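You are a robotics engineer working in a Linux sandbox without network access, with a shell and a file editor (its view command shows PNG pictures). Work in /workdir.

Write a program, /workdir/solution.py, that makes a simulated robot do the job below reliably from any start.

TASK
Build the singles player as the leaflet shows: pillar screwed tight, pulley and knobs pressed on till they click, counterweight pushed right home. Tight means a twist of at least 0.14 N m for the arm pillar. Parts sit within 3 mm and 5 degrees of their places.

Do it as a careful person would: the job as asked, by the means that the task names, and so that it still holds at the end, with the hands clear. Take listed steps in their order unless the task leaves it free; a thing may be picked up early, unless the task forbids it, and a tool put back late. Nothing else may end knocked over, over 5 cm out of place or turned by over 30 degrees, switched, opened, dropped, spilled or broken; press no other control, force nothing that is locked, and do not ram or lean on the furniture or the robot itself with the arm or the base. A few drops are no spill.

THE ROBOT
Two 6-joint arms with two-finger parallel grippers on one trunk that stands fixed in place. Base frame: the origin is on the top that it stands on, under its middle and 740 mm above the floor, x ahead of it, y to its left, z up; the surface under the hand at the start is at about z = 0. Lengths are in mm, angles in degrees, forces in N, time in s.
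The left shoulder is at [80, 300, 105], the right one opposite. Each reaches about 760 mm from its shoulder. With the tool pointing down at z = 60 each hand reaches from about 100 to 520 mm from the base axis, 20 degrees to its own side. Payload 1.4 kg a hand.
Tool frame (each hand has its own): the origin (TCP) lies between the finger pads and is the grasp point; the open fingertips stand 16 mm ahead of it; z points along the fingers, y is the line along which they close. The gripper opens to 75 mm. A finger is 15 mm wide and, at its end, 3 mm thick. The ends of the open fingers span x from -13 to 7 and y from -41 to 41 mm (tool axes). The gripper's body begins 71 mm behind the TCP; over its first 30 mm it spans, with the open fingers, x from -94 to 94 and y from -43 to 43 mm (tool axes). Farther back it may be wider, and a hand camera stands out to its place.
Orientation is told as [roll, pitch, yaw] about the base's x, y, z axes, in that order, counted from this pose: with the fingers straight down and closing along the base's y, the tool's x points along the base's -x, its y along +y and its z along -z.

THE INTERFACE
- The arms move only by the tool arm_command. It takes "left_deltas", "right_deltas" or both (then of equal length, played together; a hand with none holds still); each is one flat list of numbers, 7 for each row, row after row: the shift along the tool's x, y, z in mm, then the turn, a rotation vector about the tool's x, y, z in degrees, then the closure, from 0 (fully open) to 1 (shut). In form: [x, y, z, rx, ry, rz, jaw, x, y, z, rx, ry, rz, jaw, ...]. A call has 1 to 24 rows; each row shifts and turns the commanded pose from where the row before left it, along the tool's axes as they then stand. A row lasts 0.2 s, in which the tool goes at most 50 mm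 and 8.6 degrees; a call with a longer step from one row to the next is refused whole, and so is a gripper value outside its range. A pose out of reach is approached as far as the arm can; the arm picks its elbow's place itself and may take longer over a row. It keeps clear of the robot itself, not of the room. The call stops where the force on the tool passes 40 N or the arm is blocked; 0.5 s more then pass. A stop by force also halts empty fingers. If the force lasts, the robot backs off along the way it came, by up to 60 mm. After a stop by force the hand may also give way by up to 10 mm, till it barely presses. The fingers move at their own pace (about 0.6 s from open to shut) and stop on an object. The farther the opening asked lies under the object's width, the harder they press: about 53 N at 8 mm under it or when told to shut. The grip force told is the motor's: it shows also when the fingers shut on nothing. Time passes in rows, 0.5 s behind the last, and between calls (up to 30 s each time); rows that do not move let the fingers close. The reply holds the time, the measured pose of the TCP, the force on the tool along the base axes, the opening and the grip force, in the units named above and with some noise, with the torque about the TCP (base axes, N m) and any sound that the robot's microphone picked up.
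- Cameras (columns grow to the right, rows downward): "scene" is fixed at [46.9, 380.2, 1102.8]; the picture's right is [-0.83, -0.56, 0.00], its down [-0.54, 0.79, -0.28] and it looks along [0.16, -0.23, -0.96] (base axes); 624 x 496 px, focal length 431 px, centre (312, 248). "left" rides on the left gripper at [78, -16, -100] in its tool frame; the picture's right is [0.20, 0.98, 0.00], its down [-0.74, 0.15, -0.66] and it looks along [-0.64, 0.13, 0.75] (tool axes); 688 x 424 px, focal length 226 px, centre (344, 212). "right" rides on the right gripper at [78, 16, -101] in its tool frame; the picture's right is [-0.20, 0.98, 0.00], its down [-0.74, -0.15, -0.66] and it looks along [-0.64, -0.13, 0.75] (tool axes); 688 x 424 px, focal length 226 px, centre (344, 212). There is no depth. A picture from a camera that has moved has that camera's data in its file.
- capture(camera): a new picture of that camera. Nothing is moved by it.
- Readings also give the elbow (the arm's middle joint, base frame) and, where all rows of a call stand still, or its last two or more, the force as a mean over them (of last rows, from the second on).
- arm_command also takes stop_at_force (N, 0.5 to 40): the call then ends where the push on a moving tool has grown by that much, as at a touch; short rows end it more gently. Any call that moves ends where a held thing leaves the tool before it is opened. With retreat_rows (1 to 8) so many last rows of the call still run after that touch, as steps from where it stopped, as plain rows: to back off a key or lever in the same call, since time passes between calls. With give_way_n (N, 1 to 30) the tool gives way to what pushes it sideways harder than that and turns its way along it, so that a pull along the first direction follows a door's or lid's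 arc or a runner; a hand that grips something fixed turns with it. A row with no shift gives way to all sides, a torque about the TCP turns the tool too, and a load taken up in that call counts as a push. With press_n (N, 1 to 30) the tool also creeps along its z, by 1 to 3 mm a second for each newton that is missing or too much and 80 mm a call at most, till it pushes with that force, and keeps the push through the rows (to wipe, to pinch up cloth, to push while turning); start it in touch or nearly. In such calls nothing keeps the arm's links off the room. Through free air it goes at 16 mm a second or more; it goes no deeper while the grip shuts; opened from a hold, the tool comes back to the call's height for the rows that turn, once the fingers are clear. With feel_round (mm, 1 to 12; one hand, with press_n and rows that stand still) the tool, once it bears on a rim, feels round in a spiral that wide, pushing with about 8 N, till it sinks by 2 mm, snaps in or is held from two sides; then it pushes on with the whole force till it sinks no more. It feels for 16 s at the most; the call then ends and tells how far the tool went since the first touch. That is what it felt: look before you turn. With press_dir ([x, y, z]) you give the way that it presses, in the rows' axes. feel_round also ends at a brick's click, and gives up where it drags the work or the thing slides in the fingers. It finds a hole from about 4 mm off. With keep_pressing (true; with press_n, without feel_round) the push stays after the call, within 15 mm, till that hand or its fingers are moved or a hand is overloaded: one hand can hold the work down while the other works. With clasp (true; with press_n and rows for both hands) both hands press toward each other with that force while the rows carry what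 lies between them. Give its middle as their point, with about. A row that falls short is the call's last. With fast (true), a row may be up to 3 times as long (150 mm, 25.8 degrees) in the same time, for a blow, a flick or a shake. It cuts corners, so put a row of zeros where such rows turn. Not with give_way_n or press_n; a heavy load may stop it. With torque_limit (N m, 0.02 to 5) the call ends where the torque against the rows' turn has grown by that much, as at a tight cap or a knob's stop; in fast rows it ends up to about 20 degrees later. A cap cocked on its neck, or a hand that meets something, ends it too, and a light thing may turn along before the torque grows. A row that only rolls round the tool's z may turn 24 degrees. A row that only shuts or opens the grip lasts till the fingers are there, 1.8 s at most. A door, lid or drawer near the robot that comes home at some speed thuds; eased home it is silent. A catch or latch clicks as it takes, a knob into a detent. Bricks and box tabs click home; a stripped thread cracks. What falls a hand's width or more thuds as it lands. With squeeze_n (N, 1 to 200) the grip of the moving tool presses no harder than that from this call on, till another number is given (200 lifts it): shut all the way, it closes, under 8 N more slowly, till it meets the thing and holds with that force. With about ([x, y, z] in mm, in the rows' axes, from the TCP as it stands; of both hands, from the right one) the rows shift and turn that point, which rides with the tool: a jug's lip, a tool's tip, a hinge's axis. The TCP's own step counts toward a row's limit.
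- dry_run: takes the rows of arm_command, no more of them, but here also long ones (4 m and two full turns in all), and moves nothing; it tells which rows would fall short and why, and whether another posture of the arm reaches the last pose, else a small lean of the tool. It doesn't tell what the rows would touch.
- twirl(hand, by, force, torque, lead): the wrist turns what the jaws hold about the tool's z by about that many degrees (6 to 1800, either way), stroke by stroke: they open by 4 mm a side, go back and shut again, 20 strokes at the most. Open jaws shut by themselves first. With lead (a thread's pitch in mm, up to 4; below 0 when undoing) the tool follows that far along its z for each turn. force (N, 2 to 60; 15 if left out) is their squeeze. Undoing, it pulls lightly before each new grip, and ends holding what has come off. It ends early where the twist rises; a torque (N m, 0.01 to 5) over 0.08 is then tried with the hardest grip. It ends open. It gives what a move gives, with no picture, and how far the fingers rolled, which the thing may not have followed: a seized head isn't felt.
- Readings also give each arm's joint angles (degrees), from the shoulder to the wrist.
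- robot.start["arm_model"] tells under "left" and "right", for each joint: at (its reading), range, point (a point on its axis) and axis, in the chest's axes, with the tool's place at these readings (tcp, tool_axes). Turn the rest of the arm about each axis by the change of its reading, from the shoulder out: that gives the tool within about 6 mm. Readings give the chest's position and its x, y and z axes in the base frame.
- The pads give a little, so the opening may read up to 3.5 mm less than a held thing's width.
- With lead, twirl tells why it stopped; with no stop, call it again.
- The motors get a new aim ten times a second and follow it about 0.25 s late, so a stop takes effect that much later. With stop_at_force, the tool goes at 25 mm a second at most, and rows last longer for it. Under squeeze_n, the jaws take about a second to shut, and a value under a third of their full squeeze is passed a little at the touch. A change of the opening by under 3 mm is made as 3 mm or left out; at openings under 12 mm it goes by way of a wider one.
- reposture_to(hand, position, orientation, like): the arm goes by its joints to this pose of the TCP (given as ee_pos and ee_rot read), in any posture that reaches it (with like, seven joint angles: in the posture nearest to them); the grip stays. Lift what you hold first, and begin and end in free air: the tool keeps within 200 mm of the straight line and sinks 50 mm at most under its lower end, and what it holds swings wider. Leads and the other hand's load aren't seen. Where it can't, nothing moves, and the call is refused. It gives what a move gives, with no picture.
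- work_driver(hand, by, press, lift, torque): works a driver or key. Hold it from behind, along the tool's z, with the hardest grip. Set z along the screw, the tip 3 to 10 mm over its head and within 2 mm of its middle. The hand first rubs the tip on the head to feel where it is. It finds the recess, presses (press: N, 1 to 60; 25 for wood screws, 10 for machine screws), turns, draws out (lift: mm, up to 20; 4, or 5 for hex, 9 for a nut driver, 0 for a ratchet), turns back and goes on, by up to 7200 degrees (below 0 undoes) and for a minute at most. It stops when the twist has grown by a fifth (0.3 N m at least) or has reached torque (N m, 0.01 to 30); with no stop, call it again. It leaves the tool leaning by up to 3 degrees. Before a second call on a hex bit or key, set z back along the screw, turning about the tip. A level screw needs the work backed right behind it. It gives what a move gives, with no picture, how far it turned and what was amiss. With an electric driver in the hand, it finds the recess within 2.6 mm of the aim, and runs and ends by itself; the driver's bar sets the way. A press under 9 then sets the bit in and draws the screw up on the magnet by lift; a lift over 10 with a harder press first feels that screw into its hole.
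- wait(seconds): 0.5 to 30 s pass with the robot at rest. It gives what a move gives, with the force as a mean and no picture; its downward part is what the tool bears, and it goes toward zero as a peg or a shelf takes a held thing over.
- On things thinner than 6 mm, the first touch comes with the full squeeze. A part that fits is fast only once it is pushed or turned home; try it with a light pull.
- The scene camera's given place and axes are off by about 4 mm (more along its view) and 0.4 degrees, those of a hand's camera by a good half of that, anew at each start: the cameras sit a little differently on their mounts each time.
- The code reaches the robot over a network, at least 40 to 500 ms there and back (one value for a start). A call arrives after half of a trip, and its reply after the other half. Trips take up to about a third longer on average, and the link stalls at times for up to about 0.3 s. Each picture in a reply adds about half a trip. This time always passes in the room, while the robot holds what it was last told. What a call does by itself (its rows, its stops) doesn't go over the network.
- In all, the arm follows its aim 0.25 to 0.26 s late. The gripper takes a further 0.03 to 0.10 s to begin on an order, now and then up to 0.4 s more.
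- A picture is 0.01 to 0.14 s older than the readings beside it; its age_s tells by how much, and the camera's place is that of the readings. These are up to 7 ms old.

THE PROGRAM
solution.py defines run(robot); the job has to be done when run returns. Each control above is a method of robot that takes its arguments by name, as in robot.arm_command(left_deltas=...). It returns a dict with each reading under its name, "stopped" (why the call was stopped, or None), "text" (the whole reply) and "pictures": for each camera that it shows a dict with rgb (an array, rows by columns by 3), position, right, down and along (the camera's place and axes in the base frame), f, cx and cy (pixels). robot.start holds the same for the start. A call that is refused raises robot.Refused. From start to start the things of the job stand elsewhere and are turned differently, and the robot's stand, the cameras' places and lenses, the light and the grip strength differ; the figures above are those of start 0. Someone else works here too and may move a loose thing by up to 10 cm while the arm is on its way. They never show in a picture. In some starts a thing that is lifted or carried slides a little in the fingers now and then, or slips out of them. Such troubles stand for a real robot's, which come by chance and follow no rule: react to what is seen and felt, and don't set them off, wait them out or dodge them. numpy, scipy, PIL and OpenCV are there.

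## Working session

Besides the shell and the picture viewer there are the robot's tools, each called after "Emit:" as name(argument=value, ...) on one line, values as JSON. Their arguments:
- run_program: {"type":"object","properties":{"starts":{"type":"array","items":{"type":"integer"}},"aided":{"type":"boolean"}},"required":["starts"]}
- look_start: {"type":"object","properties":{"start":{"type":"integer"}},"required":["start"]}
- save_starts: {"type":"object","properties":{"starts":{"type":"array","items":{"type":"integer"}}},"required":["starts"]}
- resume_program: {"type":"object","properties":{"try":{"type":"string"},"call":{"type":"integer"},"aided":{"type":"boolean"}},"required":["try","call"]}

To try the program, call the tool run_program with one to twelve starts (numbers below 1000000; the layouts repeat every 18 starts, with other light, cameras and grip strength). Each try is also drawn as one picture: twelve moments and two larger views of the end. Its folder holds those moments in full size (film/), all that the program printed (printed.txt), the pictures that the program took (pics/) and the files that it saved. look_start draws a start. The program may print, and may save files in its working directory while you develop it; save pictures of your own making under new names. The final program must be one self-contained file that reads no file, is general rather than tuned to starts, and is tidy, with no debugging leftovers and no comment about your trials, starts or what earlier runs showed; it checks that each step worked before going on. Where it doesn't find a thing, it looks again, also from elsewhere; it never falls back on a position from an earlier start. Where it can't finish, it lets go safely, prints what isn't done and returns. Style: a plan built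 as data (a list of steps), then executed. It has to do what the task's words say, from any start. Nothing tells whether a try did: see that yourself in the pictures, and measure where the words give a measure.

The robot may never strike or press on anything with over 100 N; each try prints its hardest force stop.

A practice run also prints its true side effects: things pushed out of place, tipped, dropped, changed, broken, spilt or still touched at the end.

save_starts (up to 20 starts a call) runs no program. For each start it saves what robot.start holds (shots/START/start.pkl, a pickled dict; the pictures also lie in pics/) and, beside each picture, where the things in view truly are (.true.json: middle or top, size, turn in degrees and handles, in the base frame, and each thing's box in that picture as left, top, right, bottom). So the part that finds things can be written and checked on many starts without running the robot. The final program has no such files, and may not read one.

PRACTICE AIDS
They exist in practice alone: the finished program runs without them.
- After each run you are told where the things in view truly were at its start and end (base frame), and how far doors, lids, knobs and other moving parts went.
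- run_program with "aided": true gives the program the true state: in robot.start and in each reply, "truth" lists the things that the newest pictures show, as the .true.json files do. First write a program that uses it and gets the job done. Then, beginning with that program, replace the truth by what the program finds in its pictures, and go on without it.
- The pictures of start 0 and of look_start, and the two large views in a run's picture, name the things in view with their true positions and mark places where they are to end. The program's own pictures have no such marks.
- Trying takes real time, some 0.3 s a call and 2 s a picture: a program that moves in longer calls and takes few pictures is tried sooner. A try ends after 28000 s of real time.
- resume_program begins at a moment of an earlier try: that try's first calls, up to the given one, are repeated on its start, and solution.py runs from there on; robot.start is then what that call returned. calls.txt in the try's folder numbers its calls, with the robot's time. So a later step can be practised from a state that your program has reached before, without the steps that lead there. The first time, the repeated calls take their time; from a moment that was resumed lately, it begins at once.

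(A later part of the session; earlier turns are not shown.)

```bash
cd /workdir; ls; ls src dev runs; cat build.sh; cat src/a_geom.py src/b_kit.py
```

```text
__pycache__
build.sh
dev
pics
runs
shots
solution.py
src
start0
dev:
ba.py
hook.py
kin.py
lib0.py
lib1.py
rect.py
s1.py
s2.py
s3.py
s4.py
s5.py
s6.py
s7.py
s8.py
s9.py
scenes0.png
scenes1.png
scenes2.png
sheet.py
sol.py
solh.py
survey.py
t1.py
t10.py
t11.py
t2.py
t3.py
t4.py
t5.py
t6.py
t7.py
t8.py
t9.py
v.png
v2.png
vis1.py
x1.py
x2.py
x5.pkl
x6.pkl
x7.pkl
x8.pkl

runs:
002_start1
003_start0
004_start0
005_start0
006_start0
007_start16
008_start0
008_start2
008_start6
009_start6

src:
a_geom.py
b_kit.py
c_sight.py
d_arm.py
e_cell.py
g_plan.py
#!/bin/bash
# usage: build.sh [dev add-on files]
cd /workdir; cat src/[a-z]_*.py > dev/sol.py; cat dev/sol.py "$@" > solution.py; cat dev/sol.py dev/hook.py > dev/solh.py; python3 -m py_compile solution.py; wc -l dev/sol.py
"""Builds the singles player from its kit, with two soft arms that work by sight and feel.

The arms first calibrate themselves on the plinth and the mat and find the parts by fitting
models to their pictures. Then they work through PLAN, one part after the other.
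Lengths are in mm and angles in degrees; a pose is a 4 x 4 matrix.
"""
import copy
import itertools
import re
from dataclasses import dataclass

import cv2
import numpy as np
from scipy.optimize import least_squares
from scipy.spatial import ConvexHull
from scipy.spatial.transform import Rotation


class Trouble(Exception):
    """A move did not work out as it was meant to."""


# ---------------------------------------------------------------- poses and solids

EYE = np.eye(4)
UP = np.array([0., 0., 1.])


def shift(x=0., y=0., z=0.):
    T = EYE.copy()
    T[:3, 3] = x, y, z
    return T


def turn(i, j, angle):
    T = EYE.copy()
    T[i, i] = T[j, j] = np.cos(np.radians(angle))
    T[j, i] = np.sin(np.radians(angle))
    T[i, j] = -T[j, i]
    return T


def rx(angle):
    return turn(1, 2, angle)


def ry(angle):
    return turn(2, 0, angle)


def rz(angle):
    return turn(0, 1, angle)


def twist(v):
    """The pose that a shift and a rotation vector make."""
    T = shift(*v[:3])
    T[:3, :3] = cv2.Rodrigues(np.radians(np.asarray(v[3:], float)))[0]
    return T


def untwist(T):
    w = np.array([T[2, 1] - T[1, 2], T[0, 2] - T[2, 0], T[1, 0] - T[0, 1]]) / 2
    sine = norm(w)
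    angle = np.degrees(np.arctan2(sine, (np.trace(T) - 2) / 2))
    return np.r_[T[:3, 3], w * angle / max(sine, 1e-12)]


def inv(T):
    out = EYE.copy()
    out[:3, :3] = T[:3, :3].T
    out[:3, 3] = -T[:3, 3] @ T[:3, :3]
    return out


def move(T, points):
    return np.asarray(points) @ T[:3, :3].T + T[:3, 3]


def unmove(T, points):
    return (points - T[:3, 3]) @ T[:3, :3]


def norm(v):
    return np.sqrt(np.sum(np.square(v), axis=-1))


def unit(v):
    return v / np.maximum(norm(v), 1e-12)[..., None]


def angle_between(a, b):
    return np.degrees(np.arccos(np.clip(unit(a) @ unit(b), -1, 1)))


def heading(v):
    return np.degrees(np.arctan2(v[1], v[0]))


def levelled(X, z):
    """The pose X set upright at height z."""
    return shift(X[0, 3], X[1, 3], z) @ rz(heading(X[:, 0]))


def dotted(lines, step):
    """Points along straight lines, and the lines' direction at each."""
    points, ways = [np.zeros((0, 3))], [np.zeros((0, 3))]
    for a, b in lines:
        a, b = np.asarray(a, float), np.asarray(b, float)
        n = max(1, int(norm(b - a) / step))
        points.append(a + (np.arange(n)[:, None] + .5) / n * (b - a))
        ways.append(np.tile(unit(b - a), (n, 1)))
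    return np.vstack(points), np.vstack(ways)


def circle(radius, z, n):
    a = np.arange(n) * 2 * np.pi / n
    return np.c_[radius * np.cos(a), radius * np.sin(a), z + 0 * a]


class Solid:
    """A convex body, or a ring if it has a bore along its own z; `at` places it."""

    def __init__(self, corners, at=EYE, bore=0., colour=None):
        corners = np.asarray(corners, float)
        hull = ConvexHull(corners)
        self.at, self.bore, self.colour = at, bore, colour
        self.corners = corners[hull.vertices]
        self.planes = hull.equations[np.unique(hull.equations.round(3), axis=0, return_index=True)[1]]
        self.middle = (corners.min(0) + corners.max(0)) / 2
        self.radius = norm(corners - self.middle).max()
        creases = [corners[np.delete(face, k)] for i, face in enumerate(hull.simplices)
                   for k, j in enumerate(hull.neighbors[i])
                   if i < j and hull.equations[i, :3] @ hull.equations[j, :3] < .999]
        self.dots = np.vstack([self.corners, dotted(creases, max(3.5, self.radius / 12))[0]])
        self.rims = dotted([], 1)

    def moved(self, T):
        other = copy.copy(self)
        other.at = T @ self.at
        return other

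    def gap(self, points):
        """How far each point lies outside, at least."""
        p = unmove(self.at, points)
        gaps = (p @ self.planes[:, :3].T + self.planes[:, 3]).max(-1)
        return np.maximum(gaps, self.bore - norm(p[..., :2])) if self.bore else gaps

    def hides(self, eye, points, grow=0.):
        """Which points this body screens from the eye."""
        eye = unmove(self.at, eye)
        rays = unmove(self.at, points) - eye
        far = norm(rays)
        rays /= far[:, None]
        to = self.middle - eye
        near = np.flatnonzero(to @ to - (rays @ to) ** 2 < (self.radius + grow) ** 2)
        hidden = np.zeros(len(points), bool)
        if len(near):
            rays = rays[near]
            slope = rays @ self.planes[:, :3].T
            meet = (grow - .05 - self.planes[:, :3] @ eye - self.planes[:, 3]) / (slope + 1e-12)
            enter = np.where(slope < 0, meet, 0).max(1)
            leave = np.minimum(np.where(slope >= 0, meet, 1e9).min(1), far[near] - .3)
            widest = np.maximum(*(norm((eye + rays * t[:, None])[:, :2]) for t in (enter, leave)))
            hidden[near] = (enter < leave) & (widest >= self.bore - grow)
        return hidden

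    def limbs(self, eye):
        """The lines of the outline that depend on where it is seen from."""
        return []

    def edges(self, eye):
        points, ways = dotted(self.limbs(unmove(self.at, eye)), 1.2)
        return (move(self.at, np.vstack([self.rims[0], points])),
                np.vstack([self.rims[1], ways]) @ self.at[:3, :3].T)


class Lathe(Solid):
    """A turned body, given by (radius, z) pairs; marks are further circles that show."""

    def __init__(self, profile, marks=(), **more):
        widest = max(r for r, _ in profile)
        sides = 12 if widest < 5 else 24 if widest < 50 else 48
        super().__init__(np.vstack([circle(r, z, sides) for r, z in profile]), **more)
        self.profile = profile
        rims = np.vstack([circle(r, z, int(14 + 24 * np.sqrt(max(r - 2, 0)))) for r, z in [*profile, *marks]])
        self.rims = rims, unit(np.cross(UP, rims))
        if self.bore:
            self.dots = np.vstack([self.dots, *(circle(self.bore, z, 48) for _, z in profile)])

    def limbs(self, eye):
        lines = []
        for (r0, z0), (r1, z1) in zip(self.profile, self.profile[1:]):
            cosine = (r0 + (r1 - r0) * (eye[2] - z0) / (z1 - z0)) / max(norm(eye[:2]), 1e-6)
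            if abs(cosine) < 1 and z1 - z0 > 2.5:
                for side in (1, -1):
                    T = rz(heading(eye) + side * np.degrees(np.arccos(cosine)))
                    lines.append(move(T, [(r0, 0, z0), (r1, 0, z1)]))
        return lines


class Box(Solid):
    """A box whose upright edges may be rounded; marks are further lines that show."""

    def __init__(self, low, high, rounded=0., marks=(), step=1.2, **more):
        (x0, y0, z0), (x1, y1, z1) = low, high
        self.rounded, self.span = rounded, (z0, z1)
        self.posts = np.array([(x1, y1), (x0, y1), (x0, y0), (x1, y0)]) - rounded * np.array(
            [(1, 1), (-1, 1), (-1, -1), (1, -1)])
        ring = [post + rounded * np.array([np.cos(a), np.sin(a)]) for i, post in enumerate(self.posts)
                for a in (i + np.linspace(0, 1, 4 if rounded else 1)) * np.pi / 2]
        super().__init__([(*p, z) for p in ring for z in self.span], **more)
        lines = [((*a, z), (*b, z)) for a, b in zip(ring, ring[1:] + ring[:1]) for z in self.span]
        uprights = [] if rounded else [((*p, z0), (*p, z1)) for p in ring]
        self.rims = dotted([*lines, *uprights, *marks], step)

    def limbs(self, eye):
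        lines = []
        for (i, post), side in itertools.product(enumerate(self.posts if self.rounded else []), (1, -1)):
            away = eye[:2] - post
            a = np.radians(heading(away)) + side * np.arccos(min(1, self.rounded / norm(away)))
            if (a - i * np.pi / 2) % (2 * np.pi) < np.pi / 2:
                lines.append([(*(post + self.rounded * np.array([np.cos(a), np.sin(a)])), z) for z in self.span])
        return lines


def placed(solids, T):
    return [solid.moved(T) for solid in solids]


def dots_of(solids):
    return np.vstack([move(solid.at, solid.dots) for solid in solids])


class Obstacles:
    """Solids that stand on the table, gathered for quick questions about the room between them."""

    def __init__(self, solids):
        self.solids = solids
        self.middles = np.array([move(s.at, s.middle) for s in solids])
        self.radii = np.array([s.radius for s in solids])
        self.dots = [move(s.at, s.dots) for s in solids]

    def room(self, movers, enough, hopeless=0.):
        """The least gap to the moving solids; it counts no further than `enough`."""
        least = enough
        for mover in movers:
            dots, middle = move(mover.at, mover.dots), move(mover.at, mover.middle)
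            for i in np.flatnonzero(mover.gap(self.middles) - self.radii < least):
                if self.solids[i].gap(middle) - mover.radius < least:
                    least = min(least, self.solids[i].gap(dots).min(), mover.gap(self.dots[i]).min())
                    if least < hopeless:
                        return least
        return least


# ---------------------------------------------------------------- the kit and the leaflet's steps

MAT_TOP, PLINTH_TOP = 8., 46.
SPINDLE, IDLER_POST, MOTOR = shift(-38.1, 5.1), shift(-68.8, 36), shift(-87.2, 54.4)
STUD, SOCKET = shift(100.3, 58.3), shift(100.4, -32)
VOLUME_SHAFT, SPEED_SHAFT = shift(45, -84.1), shift(-112.2, -86.3)


def rod(radius, z0, z1, **more):
    return Lathe([(radius, z0), (radius, z1)], **more)


def ring(radius, bore, height, **more):
    return rod(radius, 0, height, bore=bore, marks=[(bore, 0), (bore, height)], **more)


def frame(x, y, z):
    corners = [(x, y, z), (-x, y, z), (-x, -y, z), (x, -y, z)]
    return list(zip(corners, corners[1:] + corners[:1]))


PLINTH = [Box((-135, -107.9, -30.4), (135, 107.9, 0), 7.5, step=3, colour='brown'),
          rod(3.5, 0, 46.5, at=SPINDLE), rod(3, 0, 18.3, at=IDLER_POST),
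          rod(2.5, 0, 12.5, at=MOTOR), rod(7.6, 0, 1, at=MOTOR),
          rod(4.1, 0, 12.8, at=STUD), rod(16, 0, 1.1, at=STUD),
          rod(3, 0, 9.9, at=VOLUME_SHAFT), rod(3, 0, 10, at=SPEED_SHAFT),
          Box((-12.2, -10.25, 0), (12.2, 10.25, 11.7), 2, frame(8.4, 6.3, 11.7), at=SOCKET)]
MAT = [Box((-155, -410, -8), (155, 410, 0), 20, step=6, colour='blue')]
LEAFLET = [Solid([(x, y, z) for x, z in ((0, 0), (135, 265), (193, 0)) for y in (-210, 210)], colour='white')]
TABLE = Box((-70, -900, -40), (900, 900, 0), step=100)
STAND = [rod(49, 0, 45), rod(38, 45, 115), Solid(np.vstack([circle(24, 100, 8), circle(30, 650, 8) - (190, 0, 0)])),
         *(Box((23, y - 101, 0), (97, y + 101, 12), step=100) for y in (300, -300))]


@dataclass(eq=False)
class Part:
    """A loose part. Its own frame has z along its bore or post, and its foot at z = 0."""
    name: str
    solids: list            # the fingers take the first of them
    band: tuple             # the stretch of z where they may take it
    folds: int = 0          # how many ways round it fits; 0 for any
    sides: tuple = ()       # if it is not round: the turns about z from which it can be taken
    two_faced: bool = False  # the same either way up

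    def width(self, side):
        return np.ptp(move(rz(-side), self.solids[0].corners)[:, 1])

    def lowest(self, X):
        return min(move(X @ solid.at, solid.corners)[:, 2].min() for solid in self.solids)

    def middle(self, X):
        return move(X, self.solids[0].middle)


ALONG_TUBE = shift(0, 0, 12) @ rx(-90)
BEARING = Part('brass bearing', [rod(13.8, 0, 10, marks=[(3.7, 0), (3.7, 10)], colour='yellow')],
               (0, 10), two_faced=True)
HUB = Part('platter hub', [rod(26, 0, 10, marks=[(4, 0)], colour='black'),
                           Lathe([(15.1, 10), (15.1, 18.5), (13.6, 20)], [(3.7, 20)], colour='black')], (0, 10))
PULLEY = Part('motor pulley', [rod(8, 0, 16, marks=[(3.3, 0)], colour='yellow')], (0, 16))
IDLER = Part('idler wheel', [rod(16.8, 0, 17, marks=[(3.1, 0), (3.1, 17)], colour='orange')], (0, 17), two_faced=True)
PLATTER = Part('spoked platter', [ring(24.9, 15.7, 10, colour='grey'), ring(86, 64.6, 10, colour='grey'),
                                  *(Box((24, -7.5, 1), (64.6, 7.5, 9), step=2.5, at=rz(a), colour='grey')
                                    for a in (45, 135, 225, 315))],
               (0, 10), folds=4, sides=(0, 90, 180, 270), two_faced=True)
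ADAPTER = Part('singles adapter', [Lathe([(18.3, 0), (18.3, 9.7), (14.8, 14)], [(3.5, 14), (3.7, 0)],
                                         colour='yellow')], (0, 10))
PILLAR = Part('arm pillar', [rod(13, 0, 30, marks=[(4.5, 0)], colour='grey'), rod(2.9, 30, 53.5, colour='grey')],
              (6, 30))
REST = Part('arm rest', [Box((-8, -5.9, 0), (8, 5.9, 39.4), colour='black'),
                         *(Box((x, -5.9, 39.4), (x + 2.4, 5.9, 48.5), colour='black') for x in (-8, 5.6))],
            (18, 39), folds=2, sides=(0, 90, 180, 270))
TONE_ARM = Part('tone arm', [rod(11.4, 0, 22, marks=[(3.4, 22)], colour='black'),
                             rod(4.25, -124.8, -11, at=ALONG_TUBE, colour='grey'),
                             rod(6.5, 10, 15.6, at=ALONG_TUBE, colour='black'),
                             rod(3.7, 15.6, 41.3, at=ALONG_TUBE, colour='grey'),
                             Box((-8.9, -156.3, 13), (8.9, -124.8, 16.6), colour='black'),
                             Box((-6.4, -154.2, 0), (6.4, -133.5, 13), colour='red'),
                             Box((8.9, -146.4, 14.6), (21.1, -141.7, 15.8), colour='black')],
                (0, 22), folds=1, sides=(90, 270, 65, 115, 245, 295))
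WEIGHT = Part('counterweight', [rod(12, 0, 18.3, marks=[(5.6, 0), (5.6, 18.3)], colour='black')],
              (0, 18), two_faced=True)
VOLUME_KNOB = Part('volume knob', [rod(14.1, 0, 18, marks=[(4, 0)], colour='cream')], (0, 18))
SPEED_KNOB = Part('speed knob', [rod(10.2, 0, 18, marks=[(4, 0)], colour='red')], (0, 18))


@dataclass(eq=False)
class Step:
    part: Part
    how: str            # 'slip' on, 'click' on, 'screw' on, or 'push' on from behind
    seat: np.ndarray    # where it ends, in the plinth's frame
    travel: float       # how far it slides along its own z from the first touch to its seat


PLAN = [
    Step(BEARING, 'slip', SPINDLE, 48),
    Step(HUB, 'slip', SPINDLE @ shift(z=10), 38),
    Step(PULLEY, 'click', MOTOR @ shift(z=1), 13),
    Step(IDLER, 'slip', IDLER_POST, 20),
    Step(PLATTER, 'slip', SPINDLE @ shift(z=20), 10),
    Step(ADAPTER, 'slip', SPINDLE @ shift(z=30), 18),
    Step(PILLAR, 'screw', STUD @ shift(z=1), 13),
    Step(REST, 'slip', SOCKET, 12),
    Step(TONE_ARM, 'slip', STUD @ shift(z=31), 24),
    Step(WEIGHT, 'push', STUD @ shift(z=31) @ ALONG_TUBE @ shift(z=15.6), 26),
    Step(VOLUME_KNOB, 'click', VOLUME_SHAFT, 11.5),
    Step(SPEED_KNOB, 'click', SPEED_SHAFT, 11.5),
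]
PARTS = [step.part for step in PLAN]
```

```bash
cd /workdir; cat src/c_sight.py src/d_arm.py
```

```text
# ---------------------------------------------------------------- pictures and model fitting

COARSE = (7, 5, 3.5, 2.3, 1.5, 1, .7, .6)       # how far off, in pixels, an edge is looked for, round by round
FINE = COARSE[2:]

# Colours as log(red / green), log(blue / green) and log(brightness / the table's), with how far each strays.
COLOURS = {'table': ((.15, -.37, 0), (.05, .09, .4)),
           'blue': ((-.17, .15, -.1), (.06, .06, .4)),
           'brown': ((.42, -.3, -.7), (.09, .12, .5)),
           'white': ((0, -.03, .45), (.04, .06, .3)),
           'grey': ((0, 0, .05), (.04, .06, .3)),
           'black': ((0, .02, -1.1), (.07, .1, .45)),
           'red': ((1.2, -.05, -.3), (.35, .2, .4)),
           'orange': ((.7, -.6, 0), (.15, .2, .35)),
           'yellow': ((.2, -1.3, -.1), (.1, .4, .55)),
           'cream': ((.05, -.27, .35), (.03, .06, .2))}
NAMES = list(COLOURS)


def colour_names(rgb):
    """The nearest of COLOURS for each pixel, once the table has set the white balance."""
    r, g, b = np.log(cv2.GaussianBlur(rgb.astype(np.float32), (0, 0), .6) + 4).transpose(2, 0, 1)
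    tones = np.dstack([r - g, b - g, np.log(rgb.mean(2, dtype=np.float32) + 4)])
    wood = (abs(tones[..., 0] - .15) < .14) & (abs(tones[..., 1] + .38) < .17) & (tones[..., 2] > 4.3)
    usual = np.median(tones[wood], axis=0) - COLOURS['table'][0] if wood.sum() > 2000 else (0, 0, 4.9)
    tones -= np.float32(usual)
    return np.argmin([np.square((tones - np.float32(mean)) / np.float32(stray)).sum(2) + 2 * np.log(stray).sum()
                      for mean, stray in COLOURS.values()], axis=0).astype(np.uint8)


class View:
    """A picture with its camera's pose and the parts of the robot that screen it."""

    def __init__(self, picture):
        self.rgb = picture['rgb']
        self.lab = cv2.cvtColor(self.rgb.astype(np.float32) / 255, cv2.COLOR_RGB2Lab)
        self.focal, self.centre = picture['f'], np.array([picture['cx'], picture['cy']]) - .5
        self.size = np.array(self.rgb.shape[1::-1])
        self.T = shift(*picture['position'])
        self.T[:3, :3] = Rotation.from_matrix(np.c_[picture['right'], picture['down'], picture['along']]).as_matrix()
        self.names = colour_names(self.rgb)
        self.screens = []

    @property
    def eye(self):
        return self.T[:3, 3]

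    def pixels(self, points):
        p = unmove(self.T, points)
        return self.centre + self.focal * p[..., :2] / np.maximum(p[..., 2:], 1e-3)

    def rays(self, pixels):
        flat = (pixels - self.centre) / self.focal
        return np.concatenate([flat, np.ones_like(flat[..., :1])], -1) @ self.T[:3, :3].T

    def sees(self, points, screens=(), own=()):
        pixels = self.pixels(points)
        seen = np.flatnonzero(((pixels > 3) & (pixels < self.size - 4)).all(1))
        for solids, grow in ((own, 0), (self.screens, 1.5), (screens, 1.)):
            for solid in solids:
                seen = seen[~solid.hides(self.eye, points[seen], grow)]
        return np.isin(np.arange(len(points)), seen)

    def evidence(self, colour, against, stride):
        """Far points behind a grid of pixels, with +1 where the colour shows and -1 where it plainly doesn't."""
        v, u = np.mgrid[stride // 2:self.size[1]:stride, stride // 2:self.size[0]:stride].reshape(2, -1)
        names = self.names[v, u]
        votes = 1. * (names == NAMES.index(colour)) - np.isin(names, [NAMES.index(name) for name in against])
        far = self.eye + 3000 * self.rays(np.c_[u, v])
        on_table = TABLE.hides(self.eye, far) | (colour == 'white')
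        keep = (votes != 0) & on_table & self.sees(self.eye + (far - self.eye) * .3)
        return far[keep], votes[keep]

    def steps(self, pixels, along, across, reach):
        """Where the colour steps, looking across an edge from each pixel, and how much each step counts."""
        offsets = np.arange(-reach - 1, reach + 1.01, .5)
        grid = (pixels[:, None, None] + offsets[:, None, None] * across[:, None, None]
                + np.array([-1, 0, 1])[:, None] * along[:, None, None]).astype(np.float32).reshape(len(pixels), -1, 2)
        colours = cv2.remap(self.lab, grid[..., 0], grid[..., 1], cv2.INTER_CUBIC, borderMode=cv2.BORDER_REPLICATE)
        colours = colours.reshape(len(pixels), -1, 3, 3).mean(2)
        slope = norm((colours[:, 2:] - colours[:, :-2]) * (1, 1.5, 1.5))
        before, here, after = slope[:, :-2], slope[:, 1:-1], slope[:, 2:]
        peak = (here >= before) & (here > after) & (here > 1.5)
        where = offsets[2:-2] + peak * .25 * (before - after) / np.minimum(before - 2 * here + after, -1e-6)
        return where, peak * here ** 2.5 / (here ** 2 + 36)


@dataclass
class Fit:
    pose: np.ndarray
    support: float      # the share of the model's visible edges that the pictures show
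    count: int          # how many points of its edges were in view
    info: np.ndarray    # how firmly the pictures fix the pose


def fit(views, solids, X, spread, about=None, rounds=COARSE, screens=()):
    """Moves a model from the pose X till its edges lie on those in the pictures.

    `spread` tells how far it may shift and turn along the axes of the frame `about`.
    """
    about = shift(*move(X, solids[0].middle)) if about is None else about
    prior, total = np.diag(1 / np.square(np.array(spread, float))), np.zeros(6)
    for blur in rounds:
        found, model = [], placed(solids, X)
        for view in views:
            points, ways = (np.vstack(a) for a in zip(*(solid.edges(view.eye) for solid in model)))
            seen = view.sees(points, screens, model)
            if seen.sum() < 5:
                continue
            points, pixels = points[seen], view.pixels(points[seen])
            along = unit(view.pixels(points + .1 * ways[seen]) - pixels)
            across = np.c_[-along[:, 1], along[:, 0]]
            p = unmove(view.T, points)
            pull = np.c_[across, -(across * p[:, :2]).sum(1) / p[:, 2]] * view.focal / p[:, 2:]
            pull = pull @ view.T[:3, :3].T @ about[:3, :3]
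            found.append((np.c_[pull, np.radians(np.cross(unmove(about, points), pull))],
                          *view.steps(pixels, along, across, np.ceil(2.5 * blur))))
        if not found:
            return Fit(X, 0., 0, np.zeros((6, 6)))
        J, where, worth = (np.vstack(a) for a in zip(*found))
        change = np.zeros(6)
        for _ in range(4):
            weights = worth * np.exp(-.5 * np.square((where - (J @ change)[:, None]) / blur))
            mass = weights.sum(1)
            sure = mass / (mass + .5)
            weighted = J.T * sure / (4 * blur ** 2)
            misses = (weights * where).sum(1) / (mass + 1e-9)
            change = np.linalg.solve(weighted @ J + prior, weighted @ misses - prior @ total)
        total += change
        X = about @ twist(change) @ inv(about) @ X
    return Fit(X, sure.mean(), len(sure), weighted @ J)


def best_of(score, start, spread, rounds=9, tries=50):
    """Where the score is highest, by a shrinking random search."""
    random = np.random.default_rng(0)
    best, spread = np.array([start], float), np.array(spread, float)
    for _ in range(rounds):
        guesses = np.vstack([best, best.mean(0) + spread * random.normal(size=(tries, len(spread)))])
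        best = guesses[np.argsort([-score(guess) for guess in guesses])[:8]]
        spread = .4 * spread + .6 * best.std(0)
    return best[0]


# ---------------------------------------------------------------- the arms

LOW = np.array([-148., -88, 2, -88, 2, -118])
HIGH = np.array([173., 118, 175, 88, 178, 118])
PLAY = np.array([.3, .7, .47, .34, .35, .4])       # how far friction lets each joint trail its command
PARKED = np.array([-50., -25, 100, 75, 90, 0])
OPEN = 75.
GRIPPER = shift(-44, 0, -166.3) @ ry(180)

FINGER = np.array([(7.5, 0, 15.5), (-4, 0, 15.5), (-18, 0, 0), (-45, 0, -36), (-60, 0, -65), (8, 0, -65),
                   (7.5, 3, 15.5), (-4, 3, 15.5), (7.5, 7.6, -10), (8, 25, -55), (8, 25, -70), (-60, 25, -65)])
FINGERS = [Solid(FINGER * (1, side, 1)) for side in (1, -1)]
HAND = [Box((-94, -50, -105), (10, 50, -68), step=50), Box((-82, -38, -205), (-6, 38, -105), step=50)]
CAMERA_BODY = np.array([(x, y, z) for x in (62, 94) for y in (-33, 1) for z in (-84, -120)]
                       + [(0, y, z) for y in (-10, 10) for z in (-118, -145)])
LINKS = [rod(50, -105, 45), Box((-36, -40, 30), (36, 40, 300), step=50),
         Solid([(x, y, z) for y in (-42, 42) for x, z in ((-38, -36), (-38, 96), (40, -36), (280, 25), (280, 96))]),
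         Box((-40, -45, -105), (40, 45, 30), step=50)]

# Edges of the left gripper's two fingers that its camera sees, as from the finger's inner face.
FINGER_EDGES = {-1: [((6.8, -2.1, 14.7), (6, -7.1, -11.2)), ((6, -7.1, -11.2), (7.2, -24.5, -55.5)),
                     ((7.8, -24.7, -62.3), (8, -4.8, -62.3)), ((-3.1, .9, 13.6), (-21.1, .7, -10.3)),
                     ((-21.1, .7, -10.3), (-40.3, .7, -52.6))],
                1: [((6.7, 2.5, 14.7), (5.9, 7.7, -10)), ((5.9, 7.7, -10), (7.3, 23.4, -53.3)),
                    ((6.6, -.7, 14.1), (7.4, 2.6, -54.2)), ((-18.7, .5, .6), (-43.1, .5, -33.8)),
                    ((7.8, -29.9, -64.2), (7.8, 22.1, -64.1))]}


class Wires(Solid):
    """Lines that show in a picture but screen nothing."""

    def __init__(self, lines):
        self.at, self.rims = EYE, dotted(lines, 2.5)

    def hides(self, eye, points, grow=0.):
        return np.zeros(len(points), bool)


def fingers(width):
    return [finger.moved(shift(y=side * width / 2)) for finger, side in zip(FINGERS, (1, -1))]


def read_pose(position, orientation):
    return shift(*position) @ rz(orientation[2]) @ ry(orientation[1]) @ rx(orientation[0]) @ ry(180)


class Arm:
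    """One arm: its kinematics as read and as calibrated, and moves that allow for its soft joints."""

    def __init__(self, robot, name):
        self.robot, self.name, self.side = robot, name, 1 if name == 'left' else -1
        self.camera_body = Solid(CAMERA_BODY * (1, self.side, 1))
        self.errors = np.zeros(12)      # joint offsets, shift of the foot, sag of three joints
        self.droop = np.zeros(6)        # the middle of each joint's play
        self.jaw, self.heard = OPEN, ''
        self.take(robot.start)
        self.aim, self.home = self.frames(self.q)[-1], self.q
        self.rated_mount = self.mount = inv(self.aim) @ View(robot.start['pictures'][name]).T

    # Kinematics

    def frames(self, q):
        """The links' poses and the tool's, going by the readings alone."""
        foot = shift(60, 300 * self.side, 105) @ rz(-self.side * q[0])
        upper = foot @ shift(20) @ ry(q[1])
        fore = upper @ shift(z=264) @ ry(q[2] - 90)
        wrist = fore @ shift(245, 0, 60) @ ry(q[3] - 90)
        tool = wrist @ shift(z=-74) @ rx(self.side * (q[4] - 90)) @ rz(self.side * q[5]) @ GRIPPER
        return foot, upper, fore, wrist, tool

    def joints(self, T):
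        """The inverse of frames, or None beyond the arm's length."""
        T = T @ inv(GRIPPER)
        wrist = T[:3, 3] - (60, 300 * self.side, 105)
        azimuth = heading(wrist)
        M = rz(-azimuth) @ T
        pitch = np.arctan2(M[0, 2], M[2, 2])
        angles = self.elbow(norm(wrist[:2]) - 20 + 74 * np.sin(pitch), wrist[2] + 74 * np.cos(pitch))
        if angles is None:
            return None
        return np.array([-self.side * azimuth, *angles, np.degrees(pitch) - sum(angles) + 180,
                         90 - self.side * np.degrees(np.arcsin(M[1, 2])), self.side * heading(M[1, 1::-1])])

    @staticmethod
    def elbow(out, up):
        """The shoulder's and the elbow's angle that put the forearm's end there."""
        fore = np.hypot(245, 60)
        cosine = (out ** 2 + up ** 2 - 264 ** 2 - fore ** 2) / (2 * 264 * fore)
        if abs(cosine) > .99:
            return None
        bend = np.arccos(cosine)
        return np.degrees([np.arctan2(out, up) - np.arctan2(fore * np.sin(bend), 264 + fore * cosine),
                           bend + np.arctan2(60, 245)])

    def offsets(self, q, errors):
        """How far the joints truly stand from their readings."""
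        upper, fore, hand = np.radians(np.cumsum(q[1:4]) - (0, 90, 180))
        wrist = -1.04 * np.sin(hand)
        elbow = .1 * wrist + .44 * np.cos(fore) + .11 * np.sin(fore)
        return errors[:6] + np.r_[0, errors[9:] * (elbow + .8 * np.sin(upper), elbow, wrist), 0, 0]

    def tool(self, q=None, errors=None):
        """Where the tool truly is."""
        q, errors = self.q if q is None else q, self.errors if errors is None else errors
        return shift(*errors[6:9]) @ self.frames(q + self.offsets(q, errors))[-1]

    def solve(self, T, spare=1.5):
        """The readings at which the tool truly is at T, or None if that is too near a joint's limit."""
        true = self.joints(shift(*-self.errors[6:9]) @ T)
        if true is None:
            return None
        q = true - self.offsets(true - self.errors[:6], self.errors)
        return q if (q > LOW + spare).all() and (q < HIGH - spare).all() else None

    def body(self, q=None, width=None):
        """The solids of the hand, and those of the links."""
        q = self.q if q is None else q
        *links, tool = (shift(*self.errors[6:9]) @ T for T in self.frames(q + self.offsets(q, self.errors)))
        hand = placed([*fingers(self.width if width is None else width), *HAND, self.camera_body], tool)
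        return hand, [link.moved(T) for link, T in zip(LINKS, links)]

    # Commands

    def take(self, reply):
        self.q = self.joints(read_pose(reply[self.name + '_ee_pos'], reply[self.name + '_ee_rot']))
        self.width, self.force = reply[self.name + '_width'], np.array(reply[self.name + '_force'])
        self.stopped, self.text = reply['stopped'], reply['text']
        self.heard += self.text

    def resign(self):
        """Gives up the commanded pose for the one that was reached, as the robot does after a stop."""
        self.aim = self.frames(self.q)[-1]

    def send(self, aims, **options):
        """Commands these poses of the tool, in the readings' terms, one a row."""
        rows = []
        for aim in aims:
            step = untwist(inv(self.aim) @ aim)
            for left in range(int(max(norm(step[:3]) / 49, norm(step[3:]) / 8.4)) + 1, 0, -1):
                step = untwist(inv(self.aim) @ aim) / left
                rows.append([*step, 1 - self.jaw / OPEN])
                self.aim = self.aim @ twist(step)
        for i in range(0, len(rows), 24):
            self.take(self.robot.arm_command(**{self.name + '_deltas': np.ravel(rows[i:i + 24]).tolist()}, **options))
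            if self.stopped or 'out of reach' in self.text:
                self.resign()
                return False
        return True

    def drive(self, path, free=True, **options):
        """Takes the joints along a path, leading each by its play. Tells whether nothing stopped it."""
        lead, at = self.joints(self.aim) - self.q, self.q
        way, run, aims = np.zeros(6), np.zeros(6), []
        for q in path:
            moving = abs(q - at) > .04
            now = np.where(moving, np.sign(q - at), way)
            run = np.where(now == way, run, 0) + moving * abs(q - at)
            lead = np.where(moving, now * PLAY - self.droop, lead)
            way, at = now, np.where(moving, q, at)
            aims.append(self.frames(np.clip(at + lead, LOW + .2, HIGH - .2))[-1])
        done = self.send(aims, **options)
        if done and free:
            self.droop += .4 * (run > .8) * (self.q - self.joints(self.aim) + way * PLAY - self.droop)
        return done

    def nudge(self, goal):
        """A small correction, made with the joints that can make it most exactly."""
        now = self.tool()
        lead = self.joints(self.aim) - self.q + self.droop
        J = np.array([untwist(inv(now) @ self.tool(self.q + row)) for row in np.eye(6)]).T
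        scale = np.array([1, 1, 1, .8, .8, .8])
        J, miss = J * scale[:, None], untwist(inv(now) @ goal) * scale
        best = None
        for used in itertools.product((0, 1), repeat=6):
            A = J * used
            change = np.linalg.solve(A.T @ A + .3 * np.eye(6), A.T @ miss)
            doubt = np.where(lead * np.sign(change) > .3 * PLAY, .1, .2)
            cost = np.square(miss - A @ change).sum() + np.square(A * doubt).sum()
            if best is None or cost < best[0]:
                best = cost, change
        way = np.sign(best[1])
        lead = np.where(way == 0, np.clip(lead, -.5 * PLAY, .5 * PLAY), way * np.maximum(lead * way, .65 * PLAY))
        return self.send([self.frames(np.clip(self.q + best[1] + lead - self.droop, LOW + .2, HIGH - .2))[-1]])

    def straight(self, goal, start=None, step=20.):
        """The joints' path for a straight move, or None if it leaves the arm's reach."""
        start = self.tool() if start is None else start
        v = untwist(inv(start) @ goal)
        n = int(max(norm(v[:3]) / step, norm(v[3:]) / 5)) + 1
        path = [self.solve(start @ twist(v * t), .3) for t in np.r_[np.arange(1, n) / n, 1 - .2 / n, 1]]
        return None if any(q is None for q in path) else path

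    def glide(self, goal, step=20., **options):
        """Moves the tool straight to the goal."""
        path = self.straight(goal, step=step)
        if path is None:
            raise Trouble(f'the {self.name} arm cannot reach there')
        if not self.drive(path, **options):
            raise Trouble(f'the {self.name} arm was stopped: {self.stopped}')

    def settle(self, goal, within):
        """Corrects the tool's pose in free air till it is within so many mm of the goal."""
        for _ in range(5):
            miss = untwist(inv(goal) @ self.tool())
            if norm(miss[:3]) < within and norm(miss[3:]) < 1.2:
                break
            if not self.nudge(goal):
                raise Trouble(f'the {self.name} arm was stopped: {self.stopped}')

    def press(self, way, force, rows, **options):
        """Pushes along a direction in the base frame for so many rows."""
        self.send([self.aim] * rows, press_n=force, press_dir=(way @ self.tool()[:3, :3]).tolist(), **options)
        self.resign()

    def grip(self, width, **options):
        self.jaw = float(np.clip(width, 0, OPEN))
        self.send([self.aim], **options)

    # The hand's camera

    def look(self):
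        view = View(self.robot.capture(camera=self.name)['pictures'][self.name])
        view.arm, view.q, view.width = self, self.q, self.width
        self.aim_view(view)
        return view

    def aim_view(self, view):
        hand, links = self.body(view.q, view.width)
        view.T, view.screens = self.tool(view.q) @ self.mount, hand[:-1] + links[:2]

    def find_mount(self, views):
        """Measures how the camera sits on the hand, from the open fingers in its pictures."""
        lines = [(np.array(line) + (0, side * OPEN / 2, 0)) * (1, self.side, 1)
                 for side, edges in FINGER_EDGES.items() for line in edges]
        views = [copy.copy(view) for view in views]
        for view in views:
            view.T, view.screens = self.rated_mount, []
        fits = [fit(views, [Wires(lines)], shift(x, y), (2.5, 2.5, 2.5, .2, .2, .2), self.rated_mount, FINE)
                for x in (-2.5, 2.5) for y in (-2, 2)]
        self.mount = inv(max(fits, key=lambda f: f.support).pose) @ self.rated_mount
```

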